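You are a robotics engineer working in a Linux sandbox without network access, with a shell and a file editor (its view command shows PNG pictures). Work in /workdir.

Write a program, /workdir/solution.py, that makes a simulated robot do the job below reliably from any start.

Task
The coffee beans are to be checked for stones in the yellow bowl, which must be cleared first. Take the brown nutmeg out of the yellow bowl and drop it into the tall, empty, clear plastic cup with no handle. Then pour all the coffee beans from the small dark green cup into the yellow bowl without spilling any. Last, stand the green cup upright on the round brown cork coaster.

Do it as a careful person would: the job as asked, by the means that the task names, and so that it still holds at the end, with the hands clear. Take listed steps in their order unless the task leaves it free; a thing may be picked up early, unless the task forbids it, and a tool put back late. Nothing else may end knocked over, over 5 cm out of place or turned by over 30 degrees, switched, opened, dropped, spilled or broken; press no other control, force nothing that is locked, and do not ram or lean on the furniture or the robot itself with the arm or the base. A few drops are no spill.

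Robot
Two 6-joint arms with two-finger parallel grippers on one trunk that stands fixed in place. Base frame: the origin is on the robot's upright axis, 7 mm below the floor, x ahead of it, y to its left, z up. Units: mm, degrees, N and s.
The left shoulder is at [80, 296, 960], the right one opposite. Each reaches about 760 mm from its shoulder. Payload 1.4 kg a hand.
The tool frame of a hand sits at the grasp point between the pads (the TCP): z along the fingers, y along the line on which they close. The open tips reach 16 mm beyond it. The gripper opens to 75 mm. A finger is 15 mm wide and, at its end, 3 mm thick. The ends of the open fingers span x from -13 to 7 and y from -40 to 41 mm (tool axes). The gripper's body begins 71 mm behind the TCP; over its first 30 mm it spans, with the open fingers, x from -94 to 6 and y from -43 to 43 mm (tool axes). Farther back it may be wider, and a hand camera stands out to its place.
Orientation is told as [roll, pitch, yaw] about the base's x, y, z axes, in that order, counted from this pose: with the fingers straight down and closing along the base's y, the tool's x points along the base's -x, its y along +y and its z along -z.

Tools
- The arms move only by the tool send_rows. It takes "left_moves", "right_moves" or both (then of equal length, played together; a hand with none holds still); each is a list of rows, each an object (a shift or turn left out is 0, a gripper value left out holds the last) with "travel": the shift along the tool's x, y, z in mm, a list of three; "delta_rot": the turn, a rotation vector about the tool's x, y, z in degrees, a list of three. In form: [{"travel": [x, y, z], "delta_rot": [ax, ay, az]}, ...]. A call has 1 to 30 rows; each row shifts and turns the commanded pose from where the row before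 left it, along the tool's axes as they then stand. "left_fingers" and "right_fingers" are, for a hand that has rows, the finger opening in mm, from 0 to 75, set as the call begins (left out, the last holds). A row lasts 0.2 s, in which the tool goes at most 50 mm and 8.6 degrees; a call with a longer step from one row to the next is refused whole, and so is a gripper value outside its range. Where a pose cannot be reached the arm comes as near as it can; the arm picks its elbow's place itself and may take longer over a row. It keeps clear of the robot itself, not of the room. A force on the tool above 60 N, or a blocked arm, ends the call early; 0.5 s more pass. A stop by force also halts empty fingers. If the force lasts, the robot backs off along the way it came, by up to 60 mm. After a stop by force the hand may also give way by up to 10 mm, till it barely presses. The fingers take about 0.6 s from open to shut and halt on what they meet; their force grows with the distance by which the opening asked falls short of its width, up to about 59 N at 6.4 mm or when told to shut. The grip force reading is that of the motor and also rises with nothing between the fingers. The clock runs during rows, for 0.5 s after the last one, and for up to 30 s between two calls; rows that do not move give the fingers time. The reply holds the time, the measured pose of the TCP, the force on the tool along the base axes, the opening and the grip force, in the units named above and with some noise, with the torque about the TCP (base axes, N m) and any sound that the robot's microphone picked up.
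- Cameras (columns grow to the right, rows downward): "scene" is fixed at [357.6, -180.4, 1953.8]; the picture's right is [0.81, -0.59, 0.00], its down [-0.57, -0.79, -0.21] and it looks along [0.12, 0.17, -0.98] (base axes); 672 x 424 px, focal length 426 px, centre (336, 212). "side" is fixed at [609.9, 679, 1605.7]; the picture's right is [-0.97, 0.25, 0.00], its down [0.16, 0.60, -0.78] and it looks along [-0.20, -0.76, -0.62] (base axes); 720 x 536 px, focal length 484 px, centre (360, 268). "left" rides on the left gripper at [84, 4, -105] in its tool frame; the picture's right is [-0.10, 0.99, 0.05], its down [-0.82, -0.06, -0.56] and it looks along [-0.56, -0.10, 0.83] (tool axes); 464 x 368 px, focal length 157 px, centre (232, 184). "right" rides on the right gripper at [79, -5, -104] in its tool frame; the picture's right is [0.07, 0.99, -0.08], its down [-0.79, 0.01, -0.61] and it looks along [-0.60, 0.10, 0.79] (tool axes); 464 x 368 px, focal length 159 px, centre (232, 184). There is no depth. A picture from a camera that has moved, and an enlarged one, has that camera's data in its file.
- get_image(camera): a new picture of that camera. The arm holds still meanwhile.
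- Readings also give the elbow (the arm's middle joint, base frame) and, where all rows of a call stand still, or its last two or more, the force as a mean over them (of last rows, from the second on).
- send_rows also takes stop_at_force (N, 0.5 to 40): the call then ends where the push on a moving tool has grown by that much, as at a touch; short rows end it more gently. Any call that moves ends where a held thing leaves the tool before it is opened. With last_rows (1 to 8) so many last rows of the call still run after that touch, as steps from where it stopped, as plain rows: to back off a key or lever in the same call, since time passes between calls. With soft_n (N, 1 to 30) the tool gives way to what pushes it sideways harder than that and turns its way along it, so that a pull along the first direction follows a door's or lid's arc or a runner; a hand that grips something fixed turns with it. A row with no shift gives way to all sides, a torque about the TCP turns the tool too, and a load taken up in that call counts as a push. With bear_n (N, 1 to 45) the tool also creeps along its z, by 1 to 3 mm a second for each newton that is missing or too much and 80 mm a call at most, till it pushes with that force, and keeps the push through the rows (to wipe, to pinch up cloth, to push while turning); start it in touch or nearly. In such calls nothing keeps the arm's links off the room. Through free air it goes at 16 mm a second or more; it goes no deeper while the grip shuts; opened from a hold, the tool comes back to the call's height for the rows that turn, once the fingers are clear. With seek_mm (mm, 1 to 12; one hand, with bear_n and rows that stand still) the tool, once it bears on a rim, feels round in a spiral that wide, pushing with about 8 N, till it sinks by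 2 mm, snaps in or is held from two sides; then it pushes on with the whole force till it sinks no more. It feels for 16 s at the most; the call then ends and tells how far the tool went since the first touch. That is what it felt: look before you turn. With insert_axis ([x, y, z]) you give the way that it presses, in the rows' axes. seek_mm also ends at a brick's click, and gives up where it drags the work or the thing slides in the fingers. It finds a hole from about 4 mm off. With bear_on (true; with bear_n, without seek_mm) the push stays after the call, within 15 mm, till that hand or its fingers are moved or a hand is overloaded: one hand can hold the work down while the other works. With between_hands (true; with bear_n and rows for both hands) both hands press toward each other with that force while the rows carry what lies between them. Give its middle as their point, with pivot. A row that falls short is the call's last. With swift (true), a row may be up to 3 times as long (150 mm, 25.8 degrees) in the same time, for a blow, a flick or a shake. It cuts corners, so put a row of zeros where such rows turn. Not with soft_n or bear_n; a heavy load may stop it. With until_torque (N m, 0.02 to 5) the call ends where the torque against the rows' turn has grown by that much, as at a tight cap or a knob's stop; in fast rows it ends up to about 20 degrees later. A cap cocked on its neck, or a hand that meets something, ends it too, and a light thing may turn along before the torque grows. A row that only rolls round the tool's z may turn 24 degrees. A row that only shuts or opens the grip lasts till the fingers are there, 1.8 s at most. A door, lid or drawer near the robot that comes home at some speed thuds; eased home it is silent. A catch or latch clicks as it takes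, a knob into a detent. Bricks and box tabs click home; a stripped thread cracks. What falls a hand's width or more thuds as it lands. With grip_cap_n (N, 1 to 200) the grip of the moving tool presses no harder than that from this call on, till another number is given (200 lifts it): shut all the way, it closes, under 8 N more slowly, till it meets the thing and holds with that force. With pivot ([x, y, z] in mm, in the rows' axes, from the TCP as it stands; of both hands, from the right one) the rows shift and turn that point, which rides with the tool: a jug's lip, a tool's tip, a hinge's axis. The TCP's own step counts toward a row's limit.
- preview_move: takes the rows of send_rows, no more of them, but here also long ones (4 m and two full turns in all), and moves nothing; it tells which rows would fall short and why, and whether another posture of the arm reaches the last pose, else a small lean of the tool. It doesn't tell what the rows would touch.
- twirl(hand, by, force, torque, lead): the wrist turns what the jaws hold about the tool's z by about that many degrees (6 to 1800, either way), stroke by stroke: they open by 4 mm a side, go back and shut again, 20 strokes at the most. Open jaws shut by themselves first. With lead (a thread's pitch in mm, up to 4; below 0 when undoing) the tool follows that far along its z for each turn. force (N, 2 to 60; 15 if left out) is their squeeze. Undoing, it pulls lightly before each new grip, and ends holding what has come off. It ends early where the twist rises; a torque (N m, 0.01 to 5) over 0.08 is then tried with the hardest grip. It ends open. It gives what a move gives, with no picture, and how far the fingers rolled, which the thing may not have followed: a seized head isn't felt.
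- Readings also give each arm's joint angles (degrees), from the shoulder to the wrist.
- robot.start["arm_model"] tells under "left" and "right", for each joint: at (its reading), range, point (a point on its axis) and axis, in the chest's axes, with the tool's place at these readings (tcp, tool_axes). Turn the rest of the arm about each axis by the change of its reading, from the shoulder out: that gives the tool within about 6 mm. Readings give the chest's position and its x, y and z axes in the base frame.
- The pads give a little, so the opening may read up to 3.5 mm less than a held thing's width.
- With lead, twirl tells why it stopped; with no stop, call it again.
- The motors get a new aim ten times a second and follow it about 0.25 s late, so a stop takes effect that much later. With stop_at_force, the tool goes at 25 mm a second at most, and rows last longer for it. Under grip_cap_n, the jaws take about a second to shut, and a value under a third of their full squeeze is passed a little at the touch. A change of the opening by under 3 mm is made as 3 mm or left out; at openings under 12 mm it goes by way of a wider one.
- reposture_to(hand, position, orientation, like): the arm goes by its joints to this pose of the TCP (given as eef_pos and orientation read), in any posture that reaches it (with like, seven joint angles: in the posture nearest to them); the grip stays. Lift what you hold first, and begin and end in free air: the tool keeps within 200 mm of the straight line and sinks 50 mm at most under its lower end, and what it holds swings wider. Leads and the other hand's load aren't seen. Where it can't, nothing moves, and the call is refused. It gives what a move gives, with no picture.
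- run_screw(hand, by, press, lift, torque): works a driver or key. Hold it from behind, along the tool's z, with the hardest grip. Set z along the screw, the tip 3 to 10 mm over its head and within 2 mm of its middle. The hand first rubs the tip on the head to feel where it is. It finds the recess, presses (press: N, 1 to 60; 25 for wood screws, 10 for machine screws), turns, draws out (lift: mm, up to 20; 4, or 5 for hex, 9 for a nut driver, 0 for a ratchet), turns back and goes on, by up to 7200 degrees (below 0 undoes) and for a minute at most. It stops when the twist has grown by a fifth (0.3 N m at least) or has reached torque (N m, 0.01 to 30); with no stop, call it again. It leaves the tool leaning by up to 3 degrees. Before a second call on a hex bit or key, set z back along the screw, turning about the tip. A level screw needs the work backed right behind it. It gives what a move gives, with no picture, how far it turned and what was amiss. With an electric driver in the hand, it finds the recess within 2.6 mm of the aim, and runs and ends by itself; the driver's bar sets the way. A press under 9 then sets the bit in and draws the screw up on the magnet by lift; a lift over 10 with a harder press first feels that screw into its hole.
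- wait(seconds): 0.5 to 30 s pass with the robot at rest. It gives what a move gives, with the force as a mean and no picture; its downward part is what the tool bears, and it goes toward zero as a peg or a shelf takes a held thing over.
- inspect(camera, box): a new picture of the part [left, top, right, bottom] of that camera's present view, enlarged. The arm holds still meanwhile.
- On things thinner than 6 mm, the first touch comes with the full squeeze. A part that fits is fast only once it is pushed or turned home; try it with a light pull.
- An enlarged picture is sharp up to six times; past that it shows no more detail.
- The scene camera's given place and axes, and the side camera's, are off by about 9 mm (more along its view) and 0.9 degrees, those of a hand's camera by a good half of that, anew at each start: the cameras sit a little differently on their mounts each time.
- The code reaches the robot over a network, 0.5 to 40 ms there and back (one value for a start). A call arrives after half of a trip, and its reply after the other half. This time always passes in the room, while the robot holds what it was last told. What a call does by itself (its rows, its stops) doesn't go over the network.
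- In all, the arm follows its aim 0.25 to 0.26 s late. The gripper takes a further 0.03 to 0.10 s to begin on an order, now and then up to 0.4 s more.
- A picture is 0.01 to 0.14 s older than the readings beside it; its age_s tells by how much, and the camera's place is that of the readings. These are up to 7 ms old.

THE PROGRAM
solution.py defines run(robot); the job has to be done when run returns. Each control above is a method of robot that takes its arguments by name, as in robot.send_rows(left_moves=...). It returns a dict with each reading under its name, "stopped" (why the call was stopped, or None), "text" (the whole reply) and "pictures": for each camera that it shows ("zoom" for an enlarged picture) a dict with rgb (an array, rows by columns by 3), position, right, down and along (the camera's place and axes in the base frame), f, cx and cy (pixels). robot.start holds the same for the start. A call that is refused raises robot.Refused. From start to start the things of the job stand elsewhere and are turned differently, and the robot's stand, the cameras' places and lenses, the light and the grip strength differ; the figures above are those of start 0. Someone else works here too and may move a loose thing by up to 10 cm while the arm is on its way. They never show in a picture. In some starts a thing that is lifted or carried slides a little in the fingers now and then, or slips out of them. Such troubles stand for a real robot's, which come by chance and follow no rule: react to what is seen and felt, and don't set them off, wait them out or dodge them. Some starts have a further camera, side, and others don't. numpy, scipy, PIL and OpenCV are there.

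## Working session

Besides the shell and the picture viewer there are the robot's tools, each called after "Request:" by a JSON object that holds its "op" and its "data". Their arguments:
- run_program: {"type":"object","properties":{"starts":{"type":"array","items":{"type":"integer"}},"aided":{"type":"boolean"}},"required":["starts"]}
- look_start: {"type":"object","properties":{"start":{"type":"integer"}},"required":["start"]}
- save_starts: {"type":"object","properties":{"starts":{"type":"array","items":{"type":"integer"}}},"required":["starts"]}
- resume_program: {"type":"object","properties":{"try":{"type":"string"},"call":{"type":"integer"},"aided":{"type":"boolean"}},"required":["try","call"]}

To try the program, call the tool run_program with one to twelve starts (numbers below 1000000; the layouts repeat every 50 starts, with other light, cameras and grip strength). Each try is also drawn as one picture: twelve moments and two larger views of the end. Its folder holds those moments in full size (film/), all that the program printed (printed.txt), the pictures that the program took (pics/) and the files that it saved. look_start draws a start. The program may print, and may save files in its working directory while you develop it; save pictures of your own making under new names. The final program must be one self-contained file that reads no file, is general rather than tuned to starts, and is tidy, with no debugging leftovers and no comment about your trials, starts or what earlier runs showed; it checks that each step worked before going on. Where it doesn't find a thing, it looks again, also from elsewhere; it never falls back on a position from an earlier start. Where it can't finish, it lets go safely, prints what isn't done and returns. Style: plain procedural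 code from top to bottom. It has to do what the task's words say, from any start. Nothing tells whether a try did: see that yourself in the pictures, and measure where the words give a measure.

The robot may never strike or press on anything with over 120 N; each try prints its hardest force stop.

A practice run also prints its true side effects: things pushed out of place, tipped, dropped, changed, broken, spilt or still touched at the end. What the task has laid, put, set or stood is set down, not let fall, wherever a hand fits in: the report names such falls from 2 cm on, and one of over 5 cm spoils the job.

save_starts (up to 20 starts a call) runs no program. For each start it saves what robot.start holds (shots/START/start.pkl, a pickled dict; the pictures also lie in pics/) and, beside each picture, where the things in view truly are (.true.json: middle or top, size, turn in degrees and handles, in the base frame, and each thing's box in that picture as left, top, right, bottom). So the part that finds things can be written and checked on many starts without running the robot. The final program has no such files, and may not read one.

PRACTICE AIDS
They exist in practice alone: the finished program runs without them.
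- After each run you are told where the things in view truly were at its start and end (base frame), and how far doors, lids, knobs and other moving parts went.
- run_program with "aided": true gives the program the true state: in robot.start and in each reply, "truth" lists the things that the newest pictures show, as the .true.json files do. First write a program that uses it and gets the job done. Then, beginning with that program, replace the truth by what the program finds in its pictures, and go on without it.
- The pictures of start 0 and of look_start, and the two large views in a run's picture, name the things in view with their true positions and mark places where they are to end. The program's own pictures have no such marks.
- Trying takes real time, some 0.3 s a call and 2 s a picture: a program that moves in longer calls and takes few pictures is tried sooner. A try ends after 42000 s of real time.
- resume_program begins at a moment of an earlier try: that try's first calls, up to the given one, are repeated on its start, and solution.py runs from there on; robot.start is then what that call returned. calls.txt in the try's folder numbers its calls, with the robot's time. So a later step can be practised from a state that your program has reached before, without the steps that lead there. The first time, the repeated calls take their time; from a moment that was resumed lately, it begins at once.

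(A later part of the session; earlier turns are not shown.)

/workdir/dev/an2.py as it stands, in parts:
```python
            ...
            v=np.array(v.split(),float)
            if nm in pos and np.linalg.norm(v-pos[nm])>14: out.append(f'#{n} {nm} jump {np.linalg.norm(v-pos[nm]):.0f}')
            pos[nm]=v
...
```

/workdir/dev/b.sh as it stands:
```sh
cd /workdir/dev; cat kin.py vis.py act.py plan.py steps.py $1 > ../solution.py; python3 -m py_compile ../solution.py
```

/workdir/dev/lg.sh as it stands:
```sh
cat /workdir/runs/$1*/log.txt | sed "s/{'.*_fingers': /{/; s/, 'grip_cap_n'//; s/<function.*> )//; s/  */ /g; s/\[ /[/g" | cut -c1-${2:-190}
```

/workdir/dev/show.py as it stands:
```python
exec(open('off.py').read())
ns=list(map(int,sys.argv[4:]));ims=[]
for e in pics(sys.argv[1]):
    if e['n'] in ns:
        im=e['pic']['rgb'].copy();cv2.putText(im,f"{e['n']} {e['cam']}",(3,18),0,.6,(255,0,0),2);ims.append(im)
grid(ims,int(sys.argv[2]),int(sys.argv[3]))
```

Request:
{"op": "run_program", "data": {"starts": [1037,1038,1046]}}

```text
start 1037: the program ran to its end; ended at 272 s after 278 calls; force stops 0; side effects: beans cup tipped; beans cup was dropped, not set down; picture: runs/030_start1037/film.png
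truly, at the start (base frame, mm): nutmeg middle [579.0, -35.0, 899.0], turned -90.0 degrees; shaker cup middle [440.0, -228.0, 961.0], turned -37.0 degrees; coffee bean cup middle [481.0, 117.0, 918.0], turned -175.0 degrees; yellow bowl middle [579.0, -35.0, 916.0], turned -90.0 degrees; coaster middle [547.0, 247.0, 889.0], turned 77.0 degrees; microwave door middle [297.0, -646.0, 1112.0], turned to 0.0 degrees (shut 0.0, open 100.0); coffee tin middle [577.0, 535.0, 931.0], turned -72.0 degrees; microwave turntable middle [289.0, -841.0, 1024.0], turned to 0.0 degrees (shut 0.0, open 90.0); plate middle [528.0, 381.0, 673.0], turned -49.0 degrees; tall glass middle [442.0, 179.0, 653.0], turned 22.0 degrees; plate middle [527.0, 381.0, 667.0], turned 40.0 degrees; plate middle [527.0, 381.0, 661.0], turned -123.0 degrees; plate middle [528.0, 382.0, 655.0], turned -25.0 degrees
truly, at the end (base frame, mm): nutmeg middle [443.0, -225.0, 899.0], turned -100.0 degrees; shaker cup middle [440.0, -228.0, 961.0], turned -37.0 degrees; coffee bean cup middle [652.0, 403.0, 918.0], turned 63.0 degrees; yellow bowl middle [579.0, -35.0, 916.0], turned -90.0 degrees; coaster middle [543.0, 245.0, 889.0], turned 76.0 degrees; microwave door middle [297.0, -646.0, 1112.0], turned to 0.0 degrees (shut 0.0, open 100.0); coffee tin middle [577.0, 535.0, 931.0], turned -72.0 degrees
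truly, parts that move: microwave door turns from 0 (shut) to 100 (open) degrees: 0 at the start, 0 to 0 on the way, 0 at the end; microwave turntable turns from 0 (shut) to 90 (open) degrees: 0 at the start, 0 to 0 on the way, 0 at the end; milk frother switch slides from 0 (shut) to 16 (open) mm: 0 at the start, 0 to 0 on the way, 0 at the end
INJECT D
Not done: standing the green cup on the coaster

start 1038: the program ran to its end; ended at 183 s after 146 calls; force stops 0; side effects: none; picture: runs/030_start1038/film.png
truly, at the start (base frame, mm): nutmeg middle [587.0, -112.0, 896.0], turned -96.0 degrees; shaker cup middle [528.0, -330.0, 958.0], turned -76.0 degrees; coffee bean cup middle [569.0, 123.0, 916.0], turned -76.0 degrees; yellow bowl middle [587.0, -112.0, 914.0], turned -96.0 degrees; coaster middle [569.0, 312.0, 886.0], turned 26.0 degrees; plate middle [578.0, 279.0, 670.0], turned -55.0 degrees; glass middle [417.0, -267.0, 631.0], turned 60.0 degrees; plate middle [577.0, 279.0, 665.0], turned 34.0 degrees; plate middle [577.0, 279.0, 659.0], turned -130.0 degrees; coffee tin middle [646.0, 455.0, 928.0], turned -78.0 degrees; plate middle [578.0, 279.0, 653.0], turned -31.0 degrees; plate middle [577.0, 279.0, 647.0], turned 122.0 degrees; glass middle [454.0, -365.0, 631.0], turned 105.0 degrees; plate middle [578.0, 279.0, 641.0], turned -106.0 degrees; plate middle [578.0, 279.0, 636.0], turned 3.0 degrees; plate middle [577.0, 279.0, 630.0], turned -151.0 degrees
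truly, at the end (base frame, mm): nutmeg middle [525.0, -335.0, 900.0], turned 50.0 degrees; shaker cup middle [528.0, -330.0, 958.0], turned -76.0 degrees; coffee bean cup middle [568.0, 316.0, 921.0], turned -53.0 degrees; yellow bowl middle [589.0, -113.0, 914.0], turned -97.0 degrees; coaster middle [570.0, 314.0, 886.0], turned 26.0 degrees
truly, parts that move: milk frother switch slides from 0 (shut) to 16 (open) mm: 0 at the start, 0 to 0 on the way, 0 at the end; milk frother whisk turns from 0 (shut) to 360 (open) degrees: 0 at the start, 0 to 0 on the way, 0 at the end; coffee maker switch slides from 0 (shut) to 16 (open) mm: 0 at the start, 0 to 0 on the way, 0 at the end; microwave door turns from 0 (shut) to 100 (open) degrees: 0 at the start, 0 to 0 on the way, 0 at the end
INJECT C

start 1046: the program ran to its end; ended at 120 s after 93 calls; force stops 0; side effects: none; picture: runs/030_start1046/film.png
truly, at the start (base frame, mm): nutmeg middle [575.0, -128.0, 894.0], turned -89.0 degrees; shaker cup middle [460.0, -337.0, 955.0], turned 113.0 degrees; coffee bean cup middle [591.0, 95.0, 913.0], turned 87.0 degrees; yellow bowl middle [575.0, -128.0, 911.0], turned -89.0 degrees; coaster middle [467.0, 295.0, 883.0], turned -63.0 degrees; coffee tin middle [566.0, 442.0, 925.0], turned -72.0 degrees; glass middle [461.0, -332.0, 628.0], turned 112.0 degrees; plate middle [549.0, 342.0, 667.0], turned -48.0 degrees; plate middle [548.0, 342.0, 662.0], turned 41.0 degrees; plate middle [548.0, 341.0, 656.0], turned -123.0 degrees; plate middle [548.0, 342.0, 650.0], turned -24.0 degrees; plate middle [548.0, 341.0, 644.0], turned 128.0 degrees; glass middle [519.0, -221.0, 628.0], turned 100.0 degrees; plate middle [548.0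, 342.0, 639.0], turned -100.0 degrees; plate middle [548.0, 342.0, 633.0], turned 10.0 degrees; plate middle [548.0, 342.0, 627.0], turned -145.0 degrees
truly, at the end (base frame, mm): nutmeg middle [441.0, -338.0, 894.0], turned -64.0 degrees; shaker cup middle [460.0, -337.0, 955.0], turned 113.0 degrees; coffee bean cup middle [475.0, 293.0, 919.0], turned 103.0 degrees; yellow bowl middle [576.0, -133.0, 911.0], turned -89.0 degrees; coaster middle [470.0, 293.0, 883.0], turned -63.0 degrees; coffee tin middle [566.0, 442.0, 925.0], turned -72.0 degrees; microwave door middle [331.0, -688.0, 1106.0], turned to 0.0 degrees (shut 0.0, open 100.0); microwave time dial middle [81.0, -667.0, 1111.0], turned to -0.0 degrees (shut 0.0, open 330.0); microwave stop button middle [103.0, -675.0, 1014.0], slid to -0.0 (shut 0.0, open 2.0); microwave start button middle [59.0, -676.0, 1014.0], slid to -0.0 (shut 0.0, open 2.0)
truly, parts that move: microwave door turns from 0 (shut) to 100 (open) degrees: 0 at the start, 0 to 0 on the way, 0 at the end; microwave time dial turns from 0 (shut) to 330 (open) degrees: -0 at the start, -0 to -0 on the way, -0 at the end; microwave stop button slides from 0 (shut) to 2 (open) mm: -0 at the start, -0 to -0 on the way, -0 at the end; microwave start button slides from 0 (shut) to 2 (open) mm: -0 at the start, -0 to -0 on the way, -0 at the end; milk frother switch slides from 0 (shut) to 16 (open) mm: 0 at the start, 0 to 0 on the way, 0 at the end; coffee maker switch slides from 0 (shut) to 16 (open) mm: 0 at the start, 0 to 0 on the way, 0 at the end
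INJECT C
```

```bash
cd /workdir/dev && python3 an2.py 030 900
```

```text
1037 | #63 nutmeg_in_shaker()=F; #73 find(nutmeg)=N; takeLp; #90 w65.9>64.7; #102 w64.7>63.7; pour; #105 INJECTD=F; #108 travel(left,[449.3=F; #108 approach(left,coaster,=N; #108 set_cup_down()=F; #110 e[-1,5,11]; #143 e[10,0,17]; takeLr; #147 take_cup(left,[27.8=F; #161 e[5,3,10]; #162 e[7,0,13]; #163 e[8,0,14]; #168 e[4,3,11]; #173 slid[59,2,-77,-2]; takeLr; #175 w69.6>68.1; #175 e[0,6,12]; #179 e[2,4,15]; #180 e[1,7,13]; #181 e[2,6,12]; #181 set_cup_down()=F; #184 e[1,4,13]; #186 slid[23,24,0,0]; #188 e[2,5,12]; #189 e[3,6,12]; #191 e[2,6,13]; #192 e[2,6,13]; #193 e[3,6,13]; #194 e[2,6,13]; #195 e[4,6,14]; #196 e[3,6,13]; #197 e[3,6,13]; #198 e[3,6,13]; #199 e[2,7,11]; #200 e[2,7,9]; #200 lower_and_let_go(6.00)=F; #200 set_cup_down()=F; #203 e[1,5,10]; #207 e[3,6,15]; #208 e[0,6,13]; #209 e[0,7,14]; #209 set_cup_down()=F; #211 e[0,4,12]; #213 slid[23,24,0,0]; #215 e[0,4,11]; #216 e[0,5,12]; 
1038 | #69 INJECTC=F; takeLp; #74 e[-2,-1,16]; #76 slid[-4,4,0,0]; pour; #76 pour()=F; #85 e[3,-1,20]; #86 e[4,0,25]; #87 e[4,0,22]; #88 e[-1,1,12]; #97 e[0,-2,12]; #100 e[-1,-1,13]; #102 e[0,-1,11]; #103 e[1,-3,15]; #104 e[0,-2,12]; #105 e[2,-1,14]; #107 e[1,-1,12]; #108 e[1,-1,13]; #109 e[2,-2,14]; #110 e[2,-1,14]; #111 e[2,-1,14]; takeLp; #114 e[-2,-1,14]; #118 e[-1,-1,16]; #119 e[0,0,13]; #120 e[-1,-1,15]; #125 e[-1,-1,16]; #126 e[0,-1,20]; #127 e[-1,1,15]; pour; #128 e[1,1,14]; #135 e[1,0,11]; #136 e[3,-1,12]; #138 e[2,-1,12]; #139 e[3,-1,15]; #140 e[3,-1,15]; off3
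1046 | #56 INJECTC=F; takeLp; #61 e[-2,0,14]; #66 e[1,1,18]; #67 e[0,1,17]; #68 e[-2,-1,15]; #73 e[0,0,17]; #74 e[1,0,13]; #75 e[-1,0,17]; pour; #76 e[0,1,11]; #85 e[3,0,11]; #86 e[4,-1,15]; #87 e[4,-1,15]; off5
```

```bash
cd /workdir/dev && sh b.sh harness.py; rm -f ../runs/0[01]*/pics.pkl
```

```text
(no output)
```

Request:
{"op": "run_program", "data": {"starts": [2049,2008,2001,2003,2012,2016,2019,2022,2027,2031,2036,2041]}}

```text
start 2049: the program ran to its end; ended at 245 s after 200 calls; force stops 0; side effects: none; picture: runs/031_start2049/film.png
truly, at the start (base frame, mm): nutmeg middle [617.0, -140.0, 885.0], turned -85.0 degrees; shaker cup middle [631.0, -369.0, 946.0], turned 91.0 degrees; coffee bean cup middle [671.0, -5.0, 904.0], turned -166.0 degrees; yellow bowl middle [617.0, -140.0, 902.0], turned -85.0 degrees; coaster middle [715.0, 340.0, 874.0], turned 174.0 degrees; coffee tin middle [569.0, 428.0, 916.0], turned -68.0 degrees; glass middle [510.0, -273.0, 619.0], turned 149.0 degrees; glass middle [477.0, -162.0, 619.0], turned 80.0 degrees; plate middle [522.0, 399.0, 658.0], turned -44.0 degrees; plate middle [522.0, 399.0, 653.0], turned 45.0 degrees; ramekin middle [519.0, -409.0, 594.0], turned -52.0 degrees; tall glass middle [489.0, 193.0, 639.0], turned -16.0 degrees; plate middle [522.0, 399.0, 647.0], turned -119.0 degrees; plate middle [522.0, 400.0, 641.0], turned -20.0 degrees; tall glass middle [621.0, -257.0, 639.0], turned -138.0 degrees; plate middle [521.0, 399.0, 635.0], turned 132.0 degrees
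truly, at the end (base frame, mm): nutmeg middle [627.0, -371.0, 885.0], turned -94.0 degrees; shaker cup middle [631.0, -369.0, 946.0], turned 91.0 degrees; coffee bean cup middle [718.0, 342.0, 910.0], turned -98.0 degrees; yellow bowl middle [618.0, -141.0, 902.0], turned -86.0 degrees; coaster middle [716.0, 340.0, 874.0], turned 174.0 degrees; microwave door middle [375.0, -643.0, 1097.0], turned to 0.0 degrees (shut 0.0, open 100.0); coffee tin middle [569.0, 428.0, 916.0], turned -68.0 degrees
truly, parts that move: microwave door turns from 0 (shut) to 100 (open) degrees: 0 at the start, 0 to 0 on the way, 0 at the end; milk frother switch slides from 0 (shut) to 16 (open) mm: 0 at the start, 0 to 0 on the way, 0 at the end; coffee maker switch slides from 0 (shut) to 16 (open) mm: 0 at the start, 0 to 0 on the way, 0 at the end; coffee maker lid turns from 0 (shut) to 110 (open) degrees: 105 at the start, 105 to 105 on the way, 105 at the end; microwave stop button slides from 0 (shut) to 2 (open) mm: -0 at the start, -0 to -0 on the way, -0 at the end

start 2008: the program ran to its end; ended at 167 s after 131 calls; force stops 0; side effects: red towel is still touched; picture: runs/031_start2008/film.png
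truly, at the start (base frame, mm): nutmeg middle [665.0, -63.0, 902.0], turned -85.0 degrees; shaker cup middle [593.0, -253.0, 963.0], turned 29.0 degrees; coffee bean cup middle [650.0, 112.0, 921.0], turned -111.0 degrees; yellow bowl middle [665.0, -63.0, 919.0], turned -85.0 degrees; coaster middle [624.0, 235.0, 891.0], turned -20.0 degrees; tall glass middle [539.0, 238.0, 656.0], turned -16.0 degrees; coffee tin middle [617.0, 504.0, 934.0], turned -68.0 degrees; glass middle [547.0, -225.0, 636.0], turned 152.0 degrees; plate middle [572.0, 445.0, 676.0], turned -44.0 degrees; plate middle [571.0, 445.0, 670.0], turned 45.0 degrees; ramekin middle [557.0, -335.0, 611.0], turned -77.0 degrees; plate middle [571.0, 444.0, 664.0], turned -119.0 degrees; tall glass middle [553.0, 152.0, 656.0], turned 36.0 degrees; plate middle [572.0, 445.0, 658.0], turned -20.0 degrees; plate middle [571.0, 444.0, 652.0], turned 132.0 degrees; plate middle [572.0, 445.0, 647.0], turned -96.0 degrees
truly, at the end (base frame, mm): nutmeg middle [596.0, -258.0, 902.0], turned -31.0 degrees; shaker cup middle [593.0, -253.0, 963.0], turned 29.0 degrees; coffee bean cup middle [624.0, 237.0, 927.0], turned -102.0 degrees; yellow bowl middle [665.0, -63.0, 919.0], turned -85.0 degrees; coaster middle [628.0, 234.0, 891.0], turned -20.0 degrees; microwave time dial middle [175.0, -594.0, 1119.0], turned to -0.0 degrees (shut 0.0, open 330.0); microwave stop button middle [197.0, -601.0, 1023.0], slid to -0.0 (shut 0.0, open 2.0); microwave start button middle [153.0, -604.0, 1023.0], slid to -0.0 (shut 0.0, open 2.0); microwave door middle [425.0, -598.0, 1114.0], turned to 0.0 degrees (shut 0.0, open 100.0); coffee tin middle [617.0, 504.0, 934.0], turned -68.0 degrees
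truly, parts that move: microwave door turns from 0 (shut) to 100 (open) degrees: 0 at the start, 0 to 0 on the way, 0 at the end; microwave stop button slides from 0 (shut) to 2 (open) mm: -0 at the start, -0 to -0 on the way, -0 at the end; microwave start button slides from 0 (shut) to 2 (open) mm: -0 at the start, -0 to -0 on the way, -0 at the end; microwave time dial turns from 0 (shut) to 330 (open) degrees: -0 at the start, -0 to -0 on the way, -0 at the end; milk frother switch slides from 0 (shut) to 16 (open) mm: 0 at the start, 0 to 0 on the way, 0 at the end; coffee maker switch slides from 0 (shut) to 16 (open) mm: 0 at the start, 0 to 0 on the way, 0 at the end

start 2001: the program ran to its end; ended at 136 s after 108 calls; force stops 0; side effects: none; picture: runs/031_start2001/film.png
truly, at the start (base frame, mm): nutmeg middle [565.0, -122.0, 889.0], turned -86.0 degrees; shaker cup middle [546.0, -419.0, 951.0], turned -20.0 degrees; coffee bean cup middle [477.0, 31.0, 909.0], turned 4.0 degrees; yellow bowl middle [565.0, -122.0, 907.0], turned -86.0 degrees; coaster middle [488.0, 215.0, 879.0], turned 121.0 degrees; coffee tin middle [529.0, 447.0, 921.0], turned -69.0 degrees; glass middle [425.0, -259.0, 624.0], turned 138.0 degrees; tall glass middle [444.0, 207.0, 643.0], turned -17.0 degrees; plate middle [481.0, 413.0, 663.0], turned -46.0 degrees; plate middle [481.0, 413.0, 658.0], turned 44.0 degrees; plate middle [481.0, 412.0, 652.0], turned -120.0 degrees; plate middle [481.0, 413.0, 646.0], turned -22.0 degrees; tall glass middle [403.0, 128.0, 643.0], turned -13.0 degrees; ramekin middle [438.0, -393.0, 599.0], turned -32.0 degrees; plate middle [481.0, 413.0, 640.0], turned 131.0 degrees; plate middle [481.0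, 413.0, 634.0], turned -97.0 degrees
truly, at the end (base frame, mm): nutmeg middle [548.0, -425.0, 893.0], turned 66.0 degrees; shaker cup middle [546.0, -419.0, 951.0], turned -20.0 degrees; coffee bean cup middle [483.0, 217.0, 915.0], turned 162.0 degrees; yellow bowl middle [567.0, -123.0, 907.0], turned -87.0 degrees; coaster middle [488.0, 215.0, 879.0], turned 121.0 degrees; microwave door middle [313.0, -626.0, 1102.0], turned to 0.0 degrees (shut 0.0, open 100.0); coffee tin middle [529.0, 447.0, 921.0], turned -69.0 degrees; microwave time dial middle [62.0, -617.0, 1106.0], turned to -0.0 degrees (shut 0.0, open 330.0); microwave stop button middle [85.0, -624.0, 1010.0], slid to -0.0 (shut 0.0, open 2.0); microwave start button middle [41.0, -627.0, 1010.0], slid to -0.0 (shut 0.0, open 2.0)
truly, parts that move: microwave door turns from 0 (shut) to 100 (open) degrees: 0 at the start, 0 to 0 on the way, 0 at the end; microwave stop button slides from 0 (shut) to 2 (open) mm: -0 at the start, -0 to -0 on the way, -0 at the end; microwave start button slides from 0 (shut) to 2 (open) mm: -0 at the start, -0 to -0 on the way, -0 at the end; microwave time dial turns from 0 (shut) to 330 (open) degrees: -0 at the start, -0 to -0 on the way, -0 at the end; milk frother switch slides from 0 (shut) to 16 (open) mm: 0 at the start, 0 to 0 on the way, 0 at the end; coffee maker switch slides from 0 (shut) to 16 (open) mm: 0 at the start, 0 to 0 on the way, 0 at the end; coffee maker lid turns from 0 (shut) to 110 (open) degrees: 105 at the start, 105 to 105 on the way, 105 at the end

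start 2003: the program ran to its end; ended at 165 s after 127 calls; force stops 0; side effects: none; picture: runs/031_start2003/film.png
truly, at the start (base frame, mm): nutmeg middle [579.0, -103.0, 894.0], turned -86.0 degrees; shaker cup middle [555.0, -270.0, 956.0], turned 32.0 degrees; coffee bean cup middle [662.0, 64.0, 914.0], turned -60.0 degrees; yellow bowl middle [579.0, -103.0, 912.0], turned -86.0 degrees; coaster middle [554.0, 323.0, 885.0], turned -14.0 degrees; coffee tin middle [538.0, 465.0, 927.0], turned -68.0 degrees; plate middle [498.0, 321.0, 669.0], turned -45.0 degrees; plate middle [498.0, 321.0, 663.0], turned 44.0 degrees; plate middle [498.0, 321.0, 657.0], turned -119.0 degrees; glass middle [437.0, -252.0, 629.0], turned 124.0 degrees; plate middle [498.0, 321.0, 651.0], turned -21.0 degrees; plate middle [498.0, 321.0, 645.0], turned 132.0 degrees; plate middle [498.0, 321.0, 640.0], turned -96.0 degrees; plate middle [498.0, 321.0, 634.0], turned 13.0 degrees; plate middle [498.0, 321.0, 629.0], turned -141.0 degrees; glass middle [490.0, -335.0, 629.0], turned 115.0 degrees
truly, at the end (base frame, mm): nutmeg middle [491.0, -237.0, 894.0], turned -97.0 degrees; shaker cup middle [495.0, -243.0, 956.0], turned 32.0 degrees; coffee bean cup middle [557.0, 324.0, 920.0], turned -37.0 degrees; yellow bowl middle [579.0, -103.0, 912.0], turned -86.0 degrees; coaster middle [557.0, 324.0, 885.0], turned -14.0 degrees; coffee tin middle [538.0, 465.0, 927.0], turned -68.0 degrees; microwave door middle [340.0, -719.0, 1107.0], turned to 0.0 degrees (shut 0.0, open 100.0); microwave time dial middle [89.0, -712.0, 1112.0], turned to -0.0 degrees (shut 0.0, open 330.0)
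truly, parts that move: microwave door turns from 0 (shut) to 100 (open) degrees: 0 at the start, 0 to 0 on the way, 0 at the end; microwave time dial turns from 0 (shut) to 330 (open) degrees: -0 at the start, -0 to -0 on the way, -0 at the end; milk frother switch slides from 0 (shut) to 16 (open) mm: 0 at the start, 0 to 0 on the way, 0 at the end

start 2012: the program ran to its end; ended at 170 s after 146 calls; force stops 0; side effects: none; picture: runs/031_start2012/film.png
truly, at the start (base frame, mm): nutmeg middle [599.0, -177.0, 900.0], turned -88.0 degrees; shaker cup middle [617.0, -330.0, 962.0], turned -76.0 degrees; coffee bean cup middle [471.0, -52.0, 920.0], turned -71.0 degrees; yellow bowl middle [599.0, -177.0, 918.0], turned -88.0 degrees; coaster middle [494.0, 224.0, 890.0], turned 82.0 degrees; coffee tin middle [580.0, 392.0, 932.0], turned -71.0 degrees; glass middle [481.0, -287.0, 635.0], turned 93.0 degrees; plate middle [530.0, 375.0, 675.0], turned -47.0 degrees; plate middle [530.0, 375.0, 669.0], turned 42.0 degrees; plate middle [530.0, 374.0, 663.0], turned -122.0 degrees; plate middle [530.0, 375.0, 657.0], turned -23.0 degrees; tall glass middle [487.0, 170.0, 655.0], turned -19.0 degrees; plate middle [530.0, 375.0, 651.0], turned 130.0 degrees; ramekin middle [453.0, -427.0, 610.0], turned -58.0 degrees; plate middle [530.0, 375.0, 646.0], turned -98.0 degrees; glass middle [469.0, -159.0, 635.0], turned 66.0 degrees
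truly, at the end (base frame, mm): nutmeg middle [601.0, -338.0, 902.0], turned -9.0 degrees; shaker cup middle [618.0, -330.0, 962.0], turned -76.0 degrees; coffee bean cup middle [498.0, 223.0, 925.0], turned -41.0 degrees; yellow bowl middle [600.0, -175.0, 918.0], turned -88.0 degrees; coaster middle [501.0, 223.0, 890.0], turned 81.0 degrees; microwave door middle [331.0, -659.0, 1113.0], turned to 0.0 degrees (shut 0.0, open 100.0); coffee tin middle [580.0, 392.0, 932.0], turned -71.0 degrees
truly, parts that move: microwave door turns from 0 (shut) to 100 (open) degrees: 0 at the start, 0 to 0 on the way, 0 at the end; milk frother switch slides from 0 (shut) to 16 (open) mm: 0 at the start, 0 to 0 on the way, 0 at the end; coffee maker switch slides from 0 (shut) to 16 (open) mm: 0 at the start, 0 to 0 on the way, 0 at the end

start 2016: the program ran to its end; ended at 126 s after 101 calls; force stops 0; side effects: none; picture: runs/031_start2016/film.png
truly, at the start (base frame, mm): nutmeg middle [544.0, 53.0, 895.0], turned -86.0 degrees; shaker cup middle [587.0, -124.0, 956.0], turned 141.0 degrees; coffee bean cup middle [428.0, 240.0, 914.0], turned 109.0 degrees; yellow bowl middle [544.0, 53.0, 912.0], turned -86.0 degrees; coaster middle [527.0, 329.0, 884.0], turned 119.0 degrees; tall glass middle [394.0, 275.0, 649.0], turned -40.0 degrees; tall glass middle [444.0, 149.0, 649.0], turned 35.0 degrees; ramekin middle [442.0, -338.0, 604.0], turned -77.0 degrees; glass middle [457.0, -215.0, 629.0], turned 115.0 degrees; glass middle [411.0, -127.0, 629.0], turned 152.0 degrees; plate middle [466.0, 441.0, 668.0], turned -45.0 degrees; plate middle [466.0, 441.0, 663.0], turned 44.0 degrees; glass middle [413.0, 62.0, 629.0], turned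 -92.0 degrees; plate middle [466.0, 441.0, 657.0], turned -120.0 degrees; plate middle [466.0, 442.0, 651.0], turned -21.0 degrees; plate middle [466.0, 441.0, 645.0], turned 132.0 degrees
truly, at the end (base frame, mm): nutmeg middle [597.0, -105.0, 898.0], turned -132.0 degrees; shaker cup middle [587.0, -124.0, 956.0], turned 141.0 degrees; coffee bean cup middle [526.0, 331.0, 920.0], turned 122.0 degrees; yellow bowl middle [545.0, 53.0, 912.0], turned -86.0 degrees; coaster middle [527.0, 329.0, 884.0], turned 119.0 degrees; microwave door middle [307.0, -599.0, 1107.0], turned to 0.0 degrees (shut 0.0, open 100.0); coffee tin middle [503.0, 621.0, 926.0], turned -68.0 degrees
truly, parts that move: microwave door turns from 0 (shut) to 100 (open) degrees: 0 at the start, 0 to 0 on the way, 0 at the end; milk frother switch slides from 0 (shut) to 16 (open) mm: 0 at the start, 0 to 0 on the way, 0 at the end

start 2019: the program ran to its end; ended at 127 s after 113 calls; force stops 0; side effects: none; picture: runs/031_start2019/film.png
truly, at the start (base frame, mm): nutmeg middle [509.0, -89.0, 891.0], turned -93.0 degrees; shaker cup middle [406.0, -308.0, 953.0], turned 39.0 degrees; coffee bean cup middle [500.0, 159.0, 910.0], turned 130.0 degrees; yellow bowl middle [509.0, -89.0, 909.0], turned -93.0 degrees; coaster middle [419.0, 362.0, 881.0], turned -84.0 degrees; microwave door middle [193.0, -669.0, 1104.0], turned to 0.0 degrees (shut 0.0, open 100.0); coffee tin middle [540.0, 480.0, 923.0], turned -76.0 degrees; microwave stop button middle [-33.0, -641.0, 1012.0], slid to -0.0 (shut 0.0, open 2.0); microwave time dial middle [-55.0, -631.0, 1108.0], turned to -0.0 degrees (shut 0.0, open 330.0); microwave start button middle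 [-77.0, -638.0, 1012.0], slid to -0.0 (shut 0.0, open 2.0); microwave turntable middle [174.0, -864.0, 1016.0], turned to 0.0 degrees (shut 0.0, open 90.0); plate middle [482.0, 343.0, 665.0], turned -52.0 degrees; plate middle [482.0, 343.0, 660.0], turned 37.0 degrees; plate middle [482.0, 342.0, 654.0], turned -127.0 degrees; toaster oven door middle [178.0, -719.0, 1367.0], turned to -0.0 degrees (shut 0.0, open 88.0); plate middle [482.0, 343.0, 648.0], turned -28.0 degrees
truly, at the end (base frame, mm): nutmeg middle [403.0, -310.0, 891.0], turned -62.0 degrees; shaker cup middle [406.0, -308.0, 953.0], turned 39.0 degrees; coffee bean cup middle [424.0, 365.0, 917.0], turned 160.0 degrees; yellow bowl middle [509.0, -89.0, 909.0], turned -93.0 degrees; coaster middle [420.0, 362.0, 881.0], turned -84.0 degrees; coffee tin middle [540.0, 480.0, 923.0], turned -76.0 degrees; microwave door middle [193.0, -669.0, 1104.0], turned to 0.0 degrees (shut 0.0, open 100.0)
truly, parts that move: microwave door turns from 0 (shut) to 100 (open) degrees: 0 at the start, 0 to 0 on the way, 0 at the end; microwave stop button slides from 0 (shut) to 2 (open) mm: -0 at the start, -0 to -0 on the way, -0 at the end; microwave time dial turns from 0 (shut) to 330 (open) degrees: -0 at the start, -0 to -0 on the way, -0 at the end; microwave start button slides from 0 (shut) to 2 (open) mm: -0 at the start, -0 to -0 on the way, -0 at the end; microwave turntable turns from 0 (shut) to 90 (open) degrees: 0 at the start, 0 to 0 on the way, 0 at the end; toaster oven door turns from 0 (shut) to 88 (open) degrees: -0 at the start, -0 to -0 on the way, -0 at the end; milk frother switch slides from 0 (shut) to 16 (open) mm: 0 at the start, 0 to 0 on the way, 0 at the end; coffee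 maker switch slides from 0 (shut) to 16 (open) mm: 0 at the start, 0 to 0 on the way, 0 at the end

start 2022: the program ran to its end; ended at 153 s after 125 calls; force stops 0; side effects: none; picture: runs/031_start2022/film.png
truly, at the start (base frame, mm): nutmeg middle [600.0, -11.0, 893.0], turned -85.0 degrees; shaker cup middle [543.0, -248.0, 955.0], turned 163.0 degrees; coffee bean cup middle [705.0, 190.0, 913.0], turned 124.0 degrees; yellow bowl middle [600.0, -11.0, 911.0], turned -85.0 degrees; coaster middle [466.0, 294.0, 883.0], turned -53.0 degrees; tall glass middle [450.0, 242.0, 647.0], turned -41.0 degrees; plate middle [512.0, 408.0, 667.0], turned -44.0 degrees; plate middle [511.0, 408.0, 662.0], turned 46.0 degrees; plate middle [511.0, 407.0, 656.0], turned -118.0 degrees; plate middle [511.0, 408.0, 650.0], turned -20.0 degrees; plate middle [511.0, 407.0, 644.0], turned 133.0 degrees; plate middle [512.0, 408.0, 638.0], turned -95.0 degrees; plate middle [512.0, 408.0, 633.0], turned 14.0 degrees; glass middle [515.0, -248.0, 628.0], turned 116.0 degrees; plate middle [511.0, 408.0, 627.0], turned -140.0 degrees; ramekin middle [502.0, -372.0, 603.0], turned -76.0 degrees
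truly, at the end (base frame, mm): nutmeg middle [548.0, -250.0, 893.0], turned -100.0 degrees; shaker cup middle [543.0, -248.0, 955.0], turned 163.0 degrees; coffee bean cup middle [470.0, 299.0, 919.0], turned 134.0 degrees; yellow bowl middle [600.0, -11.0, 911.0], turned -85.0 degrees; coaster middle [467.0, 292.0, 883.0], turned -53.0 degrees; microwave door middle [372.0, -636.0, 1106.0], turned to 0.0 degrees (shut 0.0, open 100.0); coffee tin middle [548.0, 557.0, 925.0], turned -67.0 degrees
truly, parts that move: microwave door turns from 0 (shut) to 100 (open) degrees: 0 at the start, 0 to 0 on the way, 0 at the end; milk frother switch slides from 0 (shut) to 16 (open) mm: 0 at the start, 0 to 0 on the way, 0 at the end; milk frother whisk turns from 0 (shut) to 360 (open) degrees: 0 at the start, 0 to 0 on the way, 0 at the end; coffee maker switch slides from 0 (shut) to 16 (open) mm: 0 at the start, 0 to 0 on the way, 0 at the end

start 2027: the program ran to its end; ended at 135 s after 112 calls; force stops 0; side effects: none; picture: runs/031_start2027/film.png
truly, at the start (base frame, mm): nutmeg middle [593.0, -38.0, 898.0], turned -84.0 degrees; shaker cup middle [539.0, -219.0, 959.0], turned 20.0 degrees; coffee bean cup middle [524.0, 189.0, 917.0], turned 22.0 degrees; yellow bowl middle [593.0, -38.0, 915.0], turned -84.0 degrees; coaster middle [446.0, 320.0, 887.0], turned 178.0 degrees; plate middle [494.0, 390.0, 671.0], turned -43.0 degrees; plate middle [494.0, 390.0, 666.0], turned 47.0 degrees; tall glass middle [424.0, 165.0, 652.0], turned 39.0 degrees; plate middle [494.0, 390.0, 660.0], turned -117.0 degrees; plate middle [494.0, 390.0, 654.0], turned -19.0 degrees; plate middle [493.0, 390.0, 648.0], turned 134.0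 degrees; plate middle [494.0, 390.0, 642.0], turned -94.0 degrees; coffee tin middle [529.0, 529.0, 929.0], turned -66.0 degrees; plate middle [494.0, 390.0, 637.0], turned 16.0 degrees; glass middle [490.0, -248.0, 632.0], turned 169.0 degrees; plate middle [493.0, 390.0, 631.0], turned -139.0 degrees
truly, at the end (base frame, mm): nutmeg middle [542.0, -214.0, 898.0], turned -93.0 degrees; shaker cup middle [539.0, -219.0, 959.0], turned 20.0 degrees; coffee bean cup middle [446.0, 321.0, 923.0], turned 37.0 degrees; yellow bowl middle [593.0, -38.0, 915.0], turned -84.0 degrees; coaster middle [446.0, 320.0, 887.0], turned 178.0 degrees; microwave door middle [377.0, -656.0, 1110.0], turned to 0.0 degrees (shut 0.0, open 100.0); coffee tin middle [529.0, 529.0, 929.0], turned -66.0 degrees
truly, parts that move: microwave door turns from 0 (shut) to 100 (open) degrees: 0 at the start, 0 to 0 on the way, 0 at the end; milk frother switch slides from 0 (shut) to 16 (open) mm: 0 at the start, 0 to 0 on the way, 0 at the end; milk frother whisk turns from 0 (shut) to 360 (open) degrees: 0 at the start, 0 to 0 on the way, 0 at the end; coffee maker switch slides from 0 (shut) to 16 (open) mm: 0 at the start, 0 to 0 on the way, 0 at the end

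start 2031: the program ran to its end; ended at 203 s after 166 calls; force stops 0; side effects: none; picture: runs/031_start2031/film.png
truly, at the start (base frame, mm): nutmeg middle [546.0, -141.0, 883.0], turned -95.0 degrees; shaker cup middle [522.0, -391.0, 946.0], turned -158.0 degrees; coffee bean cup middle [666.0, 59.0, 903.0], turned 72.0 degrees; yellow bowl middle [546.0, -141.0, 901.0], turned -95.0 degrees; coaster middle [702.0, 200.0, 874.0], turned 72.0 degrees; coffee tin middle [597.0, 427.0, 916.0], turned -78.0 degrees; plate middle [580.0, 328.0, 658.0], turned -54.0 degrees; plate middle [580.0, 328.0, 653.0], turned 35.0 degrees; tall glass middle [467.0, 172.0, 638.0], turned 16.0 degrees; plate middle [580.0, 328.0, 647.0], turned -129.0 degrees; plate middle [580.0, 328.0, 640.0], turned -30.0 degrees; plate middle [579.0, 328.0, 635.0], turned 123.0 degrees; glass middle [443.0, -327.0, 618.0], turned 93.0 degrees; plate middle [580.0, 328.0, 629.0], turned -106.0 degrees; plate middle [580.0, 328.0, 623.0], turned 4.0 degrees; plate middle [580.0, 328.0, 618.0], turned -151.0 degrees
truly, at the end (base frame, mm): nutmeg middle [530.0, -389.0, 884.0], turned -49.0 degrees; shaker cup middle [522.0, -391.0, 946.0], turned -158.0 degrees; coffee bean cup middle [705.0, 200.0, 909.0], turned 85.0 degrees; yellow bowl middle [546.0, -141.0, 901.0], turned -95.0 degrees; coaster middle [702.0, 200.0, 874.0], turned 72.0 degrees; microwave door middle [256.0, -673.0, 1096.0], turned to 0.0 degrees (shut 0.0, open 100.0); coffee tin middle [597.0, 427.0, 916.0], turned -78.0 degrees
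truly, parts that move: microwave door turns from 0 (shut) to 100 (open) degrees: 0 at the start, 0 to 0 on the way, 0 at the end; milk frother switch slides from 0 (shut) to 16 (open) mm: 0 at the start, 0 to 0 on the way, 0 at the end; coffee maker switch slides from 0 (shut) to 16 (open) mm: 0 at the start, 0 to 0 on the way, 0 at the end

start 2036: the program ran to its end; ended at 119 s after 88 calls; force stops 0; side effects: none; picture: runs/031_start2036/film.png
truly, at the start (base frame, mm): nutmeg middle [568.0, -198.0, 895.0], turned -96.0 degrees; shaker cup middle [526.0, -451.0, 956.0], turned -16.0 degrees; coffee bean cup middle [717.0, -36.0, 914.0], turned 173.0 degrees; yellow bowl middle [568.0, -198.0, 912.0], turned -96.0 degrees; coaster middle [578.0, 148.0, 884.0], turned 58.0 degrees; glass middle [423.0, -337.0, 629.0], turned 83.0 degrees; glass middle [445.0, -242.0, 629.0], turned 108.0 degrees; ramekin middle [408.0, -453.0, 604.0], turned -88.0 degrees; coffee tin middle [631.0, 369.0, 927.0], turned -79.0 degrees; plate middle [575.0, 309.0, 669.0], turned -56.0 degrees; tall glass middle [538.0, -361.0, 649.0], turned -177.0 degrees; plate middle [574.0, 309.0, 663.0], turned 34.0 degrees; glass middle [472.0, -154.0, 629.0], turned 61.0 degrees; plate middle [574.0, 309.0, 657.0], turned -130.0 degrees; plate middle [574.0, 309.0, 651.0], turned -32.0 degrees; plate middle [574.0, 309.0, 645.0], turned 121.0 degrees
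truly, at the end (base frame, mm): nutmeg middle [515.0, -443.0, 895.0], turned 156.0 degrees; shaker cup middle [526.0, -451.0, 956.0], turned -16.0 degrees; coffee bean cup middle [580.0, 150.0, 920.0], turned -154.0 degrees; yellow bowl middle [568.0, -197.0, 912.0], turned -96.0 degrees; coaster middle [579.0, 149.0, 884.0], turned 58.0 degrees; microwave door middle [227.0, -685.0, 1107.0], turned to 0.0 degrees (shut 0.0, open 100.0); coffee tin middle [631.0, 369.0, 927.0], turned -79.0 degrees; microwave stop button middle [3.0, -643.0, 1016.0], slid to -0.0 (shut 0.0, open 2.0)
truly, parts that move: milk frother switch slides from 0 (shut) to 16 (open) mm: 0 at the start, 0 to 0 on the way, 0 at the end; microwave door turns from 0 (shut) to 100 (open) degrees: 0 at the start, 0 to 0 on the way, 0 at the end; microwave stop button slides from 0 (shut) to 2 (open) mm: -0 at the start, -0 to -0 on the way, -0 at the end; coffee maker switch slides from 0 (shut) to 16 (open) mm: 0 at the start, 0 to 0 on the way, 0 at the end; coffee maker lid turns from 0 (shut) to 110 (open) degrees: 105 at the start, 105 to 105 on the way, 105 at the end

start 2041: the program ran to its end; ended at 129 s after 106 calls; force stops 0; side effects: none; picture: runs/031_start2041/film.png
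truly, at the start (base frame, mm): nutmeg middle [493.0, -69.0, 889.0], turned -91.0 degrees; shaker cup middle [510.0, -217.0, 951.0], turned 8.0 degrees; coffee bean cup middle [602.0, 96.0, 909.0], turned 13.0 degrees; yellow bowl middle [493.0, -69.0, 907.0], turned -91.0 degrees; coaster middle [460.0, 197.0, 879.0], turned 155.0 degrees; coffee tin middle [502.0, 501.0, 921.0], turned -73.0 degrees; glass middle [372.0, -241.0, 624.0], turned 146.0 degrees; tall glass middle [384.0, 178.0, 644.0], turned 15.0 degrees; plate middle [484.0, 402.0, 664.0], turned -50.0 degrees; plate middle [484.0, 402.0, 658.0], turned 39.0 degrees; plate middle [484.0, 401.0, 652.0], turned -125.0 degrees; glass middle [425.0, -159.0, 624.0], turned 104.0 degrees; plate middle [484.0, 402.0, 646.0], turned -26.0 degrees; plate middle [483.0, 402.0, 640.0], turned 127.0 degrees; plate middle [484.0, 402.0, 635.0], turned -101.0 degrees; ramekin middle [391.0, -372.0, 599.0], turned -82.0 degrees
truly, at the end (base frame, mm): nutmeg middle [527.0, -209.0, 894.0], turned 38.0 degrees; shaker cup middle [510.0, -217.0, 951.0], turned 8.0 degrees; coffee bean cup middle [462.0, 197.0, 915.0], turned 21.0 degrees; yellow bowl middle [493.0, -68.0, 907.0], turned -91.0 degrees; coaster middle [460.0, 197.0, 879.0], turned 155.0 degrees; microwave door middle [233.0, -621.0, 1102.0], turned to 0.0 degrees (shut 0.0, open 100.0); coffee tin middle [502.0, 501.0, 921.0], turned -73.0 degrees; microwave time dial middle [-16.0, -591.0, 1107.0], turned to -0.0 degrees (shut 0.0, open 330.0); microwave stop button middle [6.0, -600.0, 1010.0], slid to -0.0 (shut 0.0, open 2.0); microwave start button middle [-38.0, -600.0, 1010.0], slid to -0.0 (shut 0.0, open 2.0)
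truly, parts that move: milk frother switch slides from 0 (shut) to 16 (open) mm: 0 at the start, 0 to 0 on the way, 0 at the end; microwave door turns from 0 (shut) to 100 (open) degrees: 0 at the start, 0 to 0 on the way, 0 at the end; microwave time dial turns from 0 (shut) to 330 (open) degrees: -0 at the start, -0 to -0 on the way, -0 at the end; microwave stop button slides from 0 (shut) to 2 (open) mm: -0 at the start, -0 to -0 on the way, -0 at the end; microwave start button slides from 0 (shut) to 2 (open) mm: -0 at the start, -0 to -0 on the way, -0 at the end; coffee maker switch slides from 0 (shut) to 16 (open) mm: 0 at the start, 0 to 0 on the way, 0 at the end
```

```bash
cd /workdir/dev && sed -i 's/if nm in pos and np.linalg.norm(v-pos\[nm\])>14/if nm in pos and np.linalg.norm(v-pos[nm])>(14 if int(n)>24 else 30)/' an2.py; python3 an2.py 031 500
```

```text
2001 | #37 w25.6>26.4; #38 w26.4>25.3; #49 nutmeg_in_shaker()=F; #59 find(nutmeg)=N; takeLp; pour; #93 w66.1>65.2; #98 w65.2>64.2; off4
2003 | #29 shaker jump 65; takeLr; takeLp; pour; off3
2008 | takeLr; takeLp; #110 w68.2>67.2; #111 w67.2>66.5; pour; off8
2012 | #57 nutmeg_in_shaker()=F; #67 find(nutmeg)=N; takeRp; pour; takeLr; off3
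2016 | takeLp; #80 w67.9>67.2; pour; off4
2019 | #50 nutmeg_in_shaker()=F; #60 find(nutmeg)=N; takeLp; pour; off5
2022 | #33 w26.4>27.0; takeLr; takeLp; #95 w68.2>67.0; #107 w67.0>65.7; pour; #113 slid[8,-7,0,0]; #115 w65.7>64.5; off10
2027 | #54 nutmeg_in_shaker()=F; #64 find(nutmeg)=N; takeLp; pour; off2
2031 | #49 nutmeg_in_shaker()=F; #59 find(nutmeg)=N; takeLr; takeLp; pour; #127 w66.9>66.1; takeLr; off6
2036 | takeRr; #57 approach(right,bowl,f)=N; #57 set_cup_down([=F; pour; off8
2041 | takeLp; #77 w68.9>68.0; #86 w68.0>66.9; pour; #98 w66.9>65.6; off9
2049 | #64 nutmeg_in_shaker()=F; #83 take_nutmeg(right,12.93)=F; #86 nutmeg_in_shaker()=F; #96 find(nutmeg)=N; takeLr; takeLp; pour; #165 e[2,-3,13]; takeLr; off4
```

```bash
cd /workdir/dev && sh lg.sh 031_start2049 170 | awk '/^#58 /{f=1} /^#86 /{exit} f' | cut -c1-150; echo; sh lg.sh 031_start2036 170 | awk '/choose_grip/{f=1} /== pour /{exit} f' | grep -v LOOK| cut -c1-150; ls -d ../runs/*108*
```

```text
#58 r t55 n1 [632 -357 1084] e [-2 -1 -3] q [-4 30 58 34 97 6] F 11 w 24.1 
#59 r t57 n6 [633 -357 1036] e [0 -2 -2] q [-4 29 72 22 97 6] F 6 w 24.1 
#60 r t58 n4 [633 -357 1036] e [0 -2 -1] q [-4 28 73 22 97 6] F 6 w 42.0 42 ['heard: thud'] 
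#61 r t60 n4 [633 -358 1086] e [-1 -2 -1] q [-4 30 59 34 97 7] F 8 w 42.0 
 == drop_nutmeg (right) -> True 0.8s
#62 r t64 n20 [269 -301 1099] e [-1 -1 -1] q [0 -22 95 80 90 0] F 4 w 42.0 
 == travel (right,[269.3 -310.4 1097.6],arr) -> True 0.3s
#63 LOOK scene shaker(0.77)[638.8 -367.1]x1.000 z 877.6 err [1.1 0.4 0.4 3.1 0.5 6.7] [0]
#64 LOOK side shaker(0.60)[636.2 -366.1]x1.000 z 877.6 err [-0.1 -0.2 -0.1 2. -0.9 0.6] [0]
 == nutmeg_in_shaker () -> False 0.5s
#65 LOOK scene bowl(0.99)[622.4 -140.8]x1.000 cup(0.90)[677.3 -4.5]x0.994 z 877.5 err [1.2 0.5 0.4 2.9 0.8 6.3] [8]
 == find (bowl) -> . 0.2s
#66 LOOK scene bowl(0.97)[622.2 -140.9]x1.000 z 877.5 err [1.2 0.6 0.4 3.3 0.7 6.4] [3]
#67 LOOK scene bowl(0.99)[621.7 -141.1]x1.000 cup(0.89)[676.6 -4.2]x0.994 coaster(1.05)[720.8 340.4]x1.061 z 877.4 err [1.2 0.6 0.4 3.5 0.7 6.8] [11]
#68 LOOK scene bowl(0.99)[621.3 -140.9]x1.001 cup(0.90)[676.2 -4.3]x0.993 z 877.3 err [1.2 0.6 0.4 3.8 0.7 7. ] [8]
#69 LOOK scene nutmeg(0.60)[635.2 -11.1]x1.000 bowl(0.92)[621.4 -141. ]x1.000 cup(0.89)[676.5 -4.3]x0.994 coaster(0.98)[720.8 341.1]x1.062 z 877.4 err
 == find (nutmeg) -> . 0.8s
#70 LOOK scene shaker(0.63)[635.1 -366.2]x1.000 bowl(1.02)[621.4 -140.5]x1.000 z 877.4 err [1.2 0.6 0.4 3.7 0.6 6.8] [3]
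 == find (shaker) -> . 0.2s
#71 r t68 n2 [268 -300 1099] e [-2 -1 -1] q [0 -22 95 80 90 0] F 1 w 49.9 50 
#72 r t74 n25 [608 -15 1010] e [2 -1 2] q [34 54 32 47 120 26] F 7 w 49.9 
 == travel (right,[602.1 -24.3 1005.5],arr) -> True 0.3s
#73 LOOK scene bowl(1.14)[621.4 -140.7]x1.000 cup(0.60)[675.9 -4.2]x0.994 z 877.3 err [1.2 0.7 0.4 3.9 0.6 6.9] [8]
#74 LOOK right nutmeg(0.71)[630.2 -9.7]x1.000 bowl(0.71)[621.4 -141.5]x0.998 cup(0.96)[677.4 -4.2]x0.993 z 876.9 err [-2.3 5.8 1.1 4. -11.5 -6.8] [26,
 == approach (right,nutmeg,f) -> {cost:64.37,goal:([624. -9.4 895.1],arr),start:([615.2 -14. 1005.1],arr)} 0.8s
#75 r t75 n4 [620 3 949] e [0 1 2] q [34 53 48 28 119 26] F 3 w 49.9 
#76 LOOK scene bowl(1.07)[621.5 -141. ]x0.999 cup(0.91)[677.5 -4.4]x0.989 z 876.6 err [1.2 0.7 0.4 3.9 0.3 7.4] [21, 20, 16, 16, 21, 5, 4, 20]
#77 LOOK right cup(0.99)[677.7 -4.4]x0.989 z 876.6 err [-2.5 6. 0.9 4.4 -11. -7.6] [5]
 == shift_seen (right,nutmeg) -> 0.95 0.4s
#78 r t77 n3 [620 2 923] e [0 0 -1] q [34 53 54 22 119 26] F 11 w 49.9 
#79 r t78 n4 [619 2 903] e [-1 0 0] q [34 54 59 18 119 25] F 3 w 49.9 
#80 r t81 n5 [620 3 903] e [0 1 0] q [34 54 59 17 119 25] F 5 w 0.0 0 
#81 r t83 n2 [619 -7 903] e [-1 -8 1] q [34 53 59 18 121 25] F 5 w 49.9 50 
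#82 r t84 n3 [619 -10 927] e [0 -3 -1] q [34 52 56 23 121 24] F 5 w 50.2 
#83 r t86 n5 [612 -5 1016] e [1 -2 4] q [34 52 35 42 119 26] F 5 w 50.2 
 == take_nutmeg (right,12.93) -> False 1.2s
#84 r t91 n25 [269 -302 1100] e [-1 -2 0] q [0 -22 95 80 90 -1] F 3 w 50.2 
 == travel (right,[274.5 -310.8 1092.4],arr) -> True 0.3s
#85 LOOK scene shaker(0.67)[634.3 -366.8]x1.000 z 876.6 err [1.2 0.7 0.4 3.9 0.3 7.3] [0]

 == choose_grip (((100.92,left,[-31.2 0. 38. 0.7 0. -0.7]),(94.55,right,[-31.2 0. 38. 0.7 0. -0.7]))) -> None 0.0s
 == choose_grip (list16) -> (70.02,right,[45. 0. 30.9 -0.9 0. -0.4]) 0.0s
 == choose_stopover (right,[45. 0. 30.9 -0.9 0. -0.4],((100.92,left,[-31.2 0. 38. 0.7 0. -0.7]),(94.55,right,[-31.2 0. 38. 0.7 0. -0.7]))) -> (160.02,
#46 r t48 n2 [270 -299 1099] e [0 1 0] q [0 -22 95 80 90 0] F 1 w 74.7 75 
#47 r t54 n26 [667 -54 987] e [0 -2 1] q [24 46 58 13 97 5] F 8 w 74.7 
 == travel (right,[666. -45.1 992.5],arr) -> True 0.3s
 == approach (right,cup,f) -> {cost:63.67,goal:([716.6 -31.7 933.2],arr),start:([668.8 -44.5 992.3],arr)} 0.8s
#50 r t56 n5 [677 -51 948] e [0 -2 1] q [23 49 64 3 96 5] F 2 w 74.7 
#52 r t57 n1 [678 -54 947] e [-1 -1 -1] q [23 50 62 5 96 4] F 8 w 74.7 
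#53 r t58 n5 [720 -42 932] e [0 0 5] q [22 66 35 15 95 4] F 4 w 74.7 
#55 r t59 n1 [722 -42 931] e [0 -1 2] q [22 70 26 22 95 4] F 8 w 74.7 
#56 r t61 n5 [723 -41 931] e [2 0 1] q [22 70 27 20 95 4] F 7 w 69.9 0 
#57 r t62 n4 [709 -49 961] e [0 -2 3] q [22 61 38 18 95 4] F 9 w 69.9 
 == measure_held_cup () -> True [45.4 0. 27.6 -51.9 0. -23.5] 0.1s
 == take_cup (right,[45. 0. 30.9 -0.9 0. -0.4]) -> True 1.0s
 == choose_stopover (right,[45.4 0. 27.6 -0.9 0. -0.4],((100.92,left,[-31.2 0. 38. 0.7 0. -0.7]),(94.55,right,[-31.2 0. 38. 0.7 0. -0.7]))) -> (inf,[4
 == approach (right,bowl,f) -> None 0.0s
 == set_cup_down ([416. -568. 879.4]) -> False 0.0s
 == find (bowl) -> . 0.2s
#60 r t69 n19 [556 -246 1026] e [-1 -1 -2] q [13 22 78 39 102 -35] F 3 w 69.9 
 == travel (right,[552.6 -236.7 1031.7],arr) -> True 0.4s
 == measure_held_cup () -> True [45.4 0. 27.6 -51.9 0. -23.5] 0.1s
 == approach (right,bowl,f) -> {cost:91.03,start:([551.6 -236.6 1032. ],arr),poses:list91} 1.8s
#64 r t72 n4 [555 -240 998] e [-2 0 0] q [14 22 83 34 104 -34] F 1 w 69.9 
#65 r t74 n8 [570 -234 994] e [-2 1 -3] q [17 26 81 35 106 -61] F 5 w 69.9 
 == shift_seen (right,bowl) -> 1.93 0.4s
#68 r t81 n30 [580 -212 977] e [9 -22 -37] q [23 43 60 61 122 -98] F 4 w 69.9 
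#69 r t87 n30 [570 -194 1017] e [0 -4 3] q [30 55 46 77 153 -94] F 4 w 69.9 
#70 r t90 n10 [569 -192 1020] e [-2 -2 6] q [31 54 49 76 157 -93] F 5 w 69.9 
#71 r t94 n18 [572 -236 998] e [0 -1 1] q [16 26 81 35 106 -63] F 10 w 69.9 
#72 r t97 n11 [556 -242 1022] e [-1 0 0] q [14 22 78 38 104 -35] F 6 w 69.9 
 == travel (right,[551.6 -236.6 1032. ],arr) -> True 0.4s
../runs/010_start108
../runs/013_start108
```

```bash
cd /workdir/dev && python3 show.py 031_start2049 3 520 63 64 69 74 77 85
```

```text
(no output)
```

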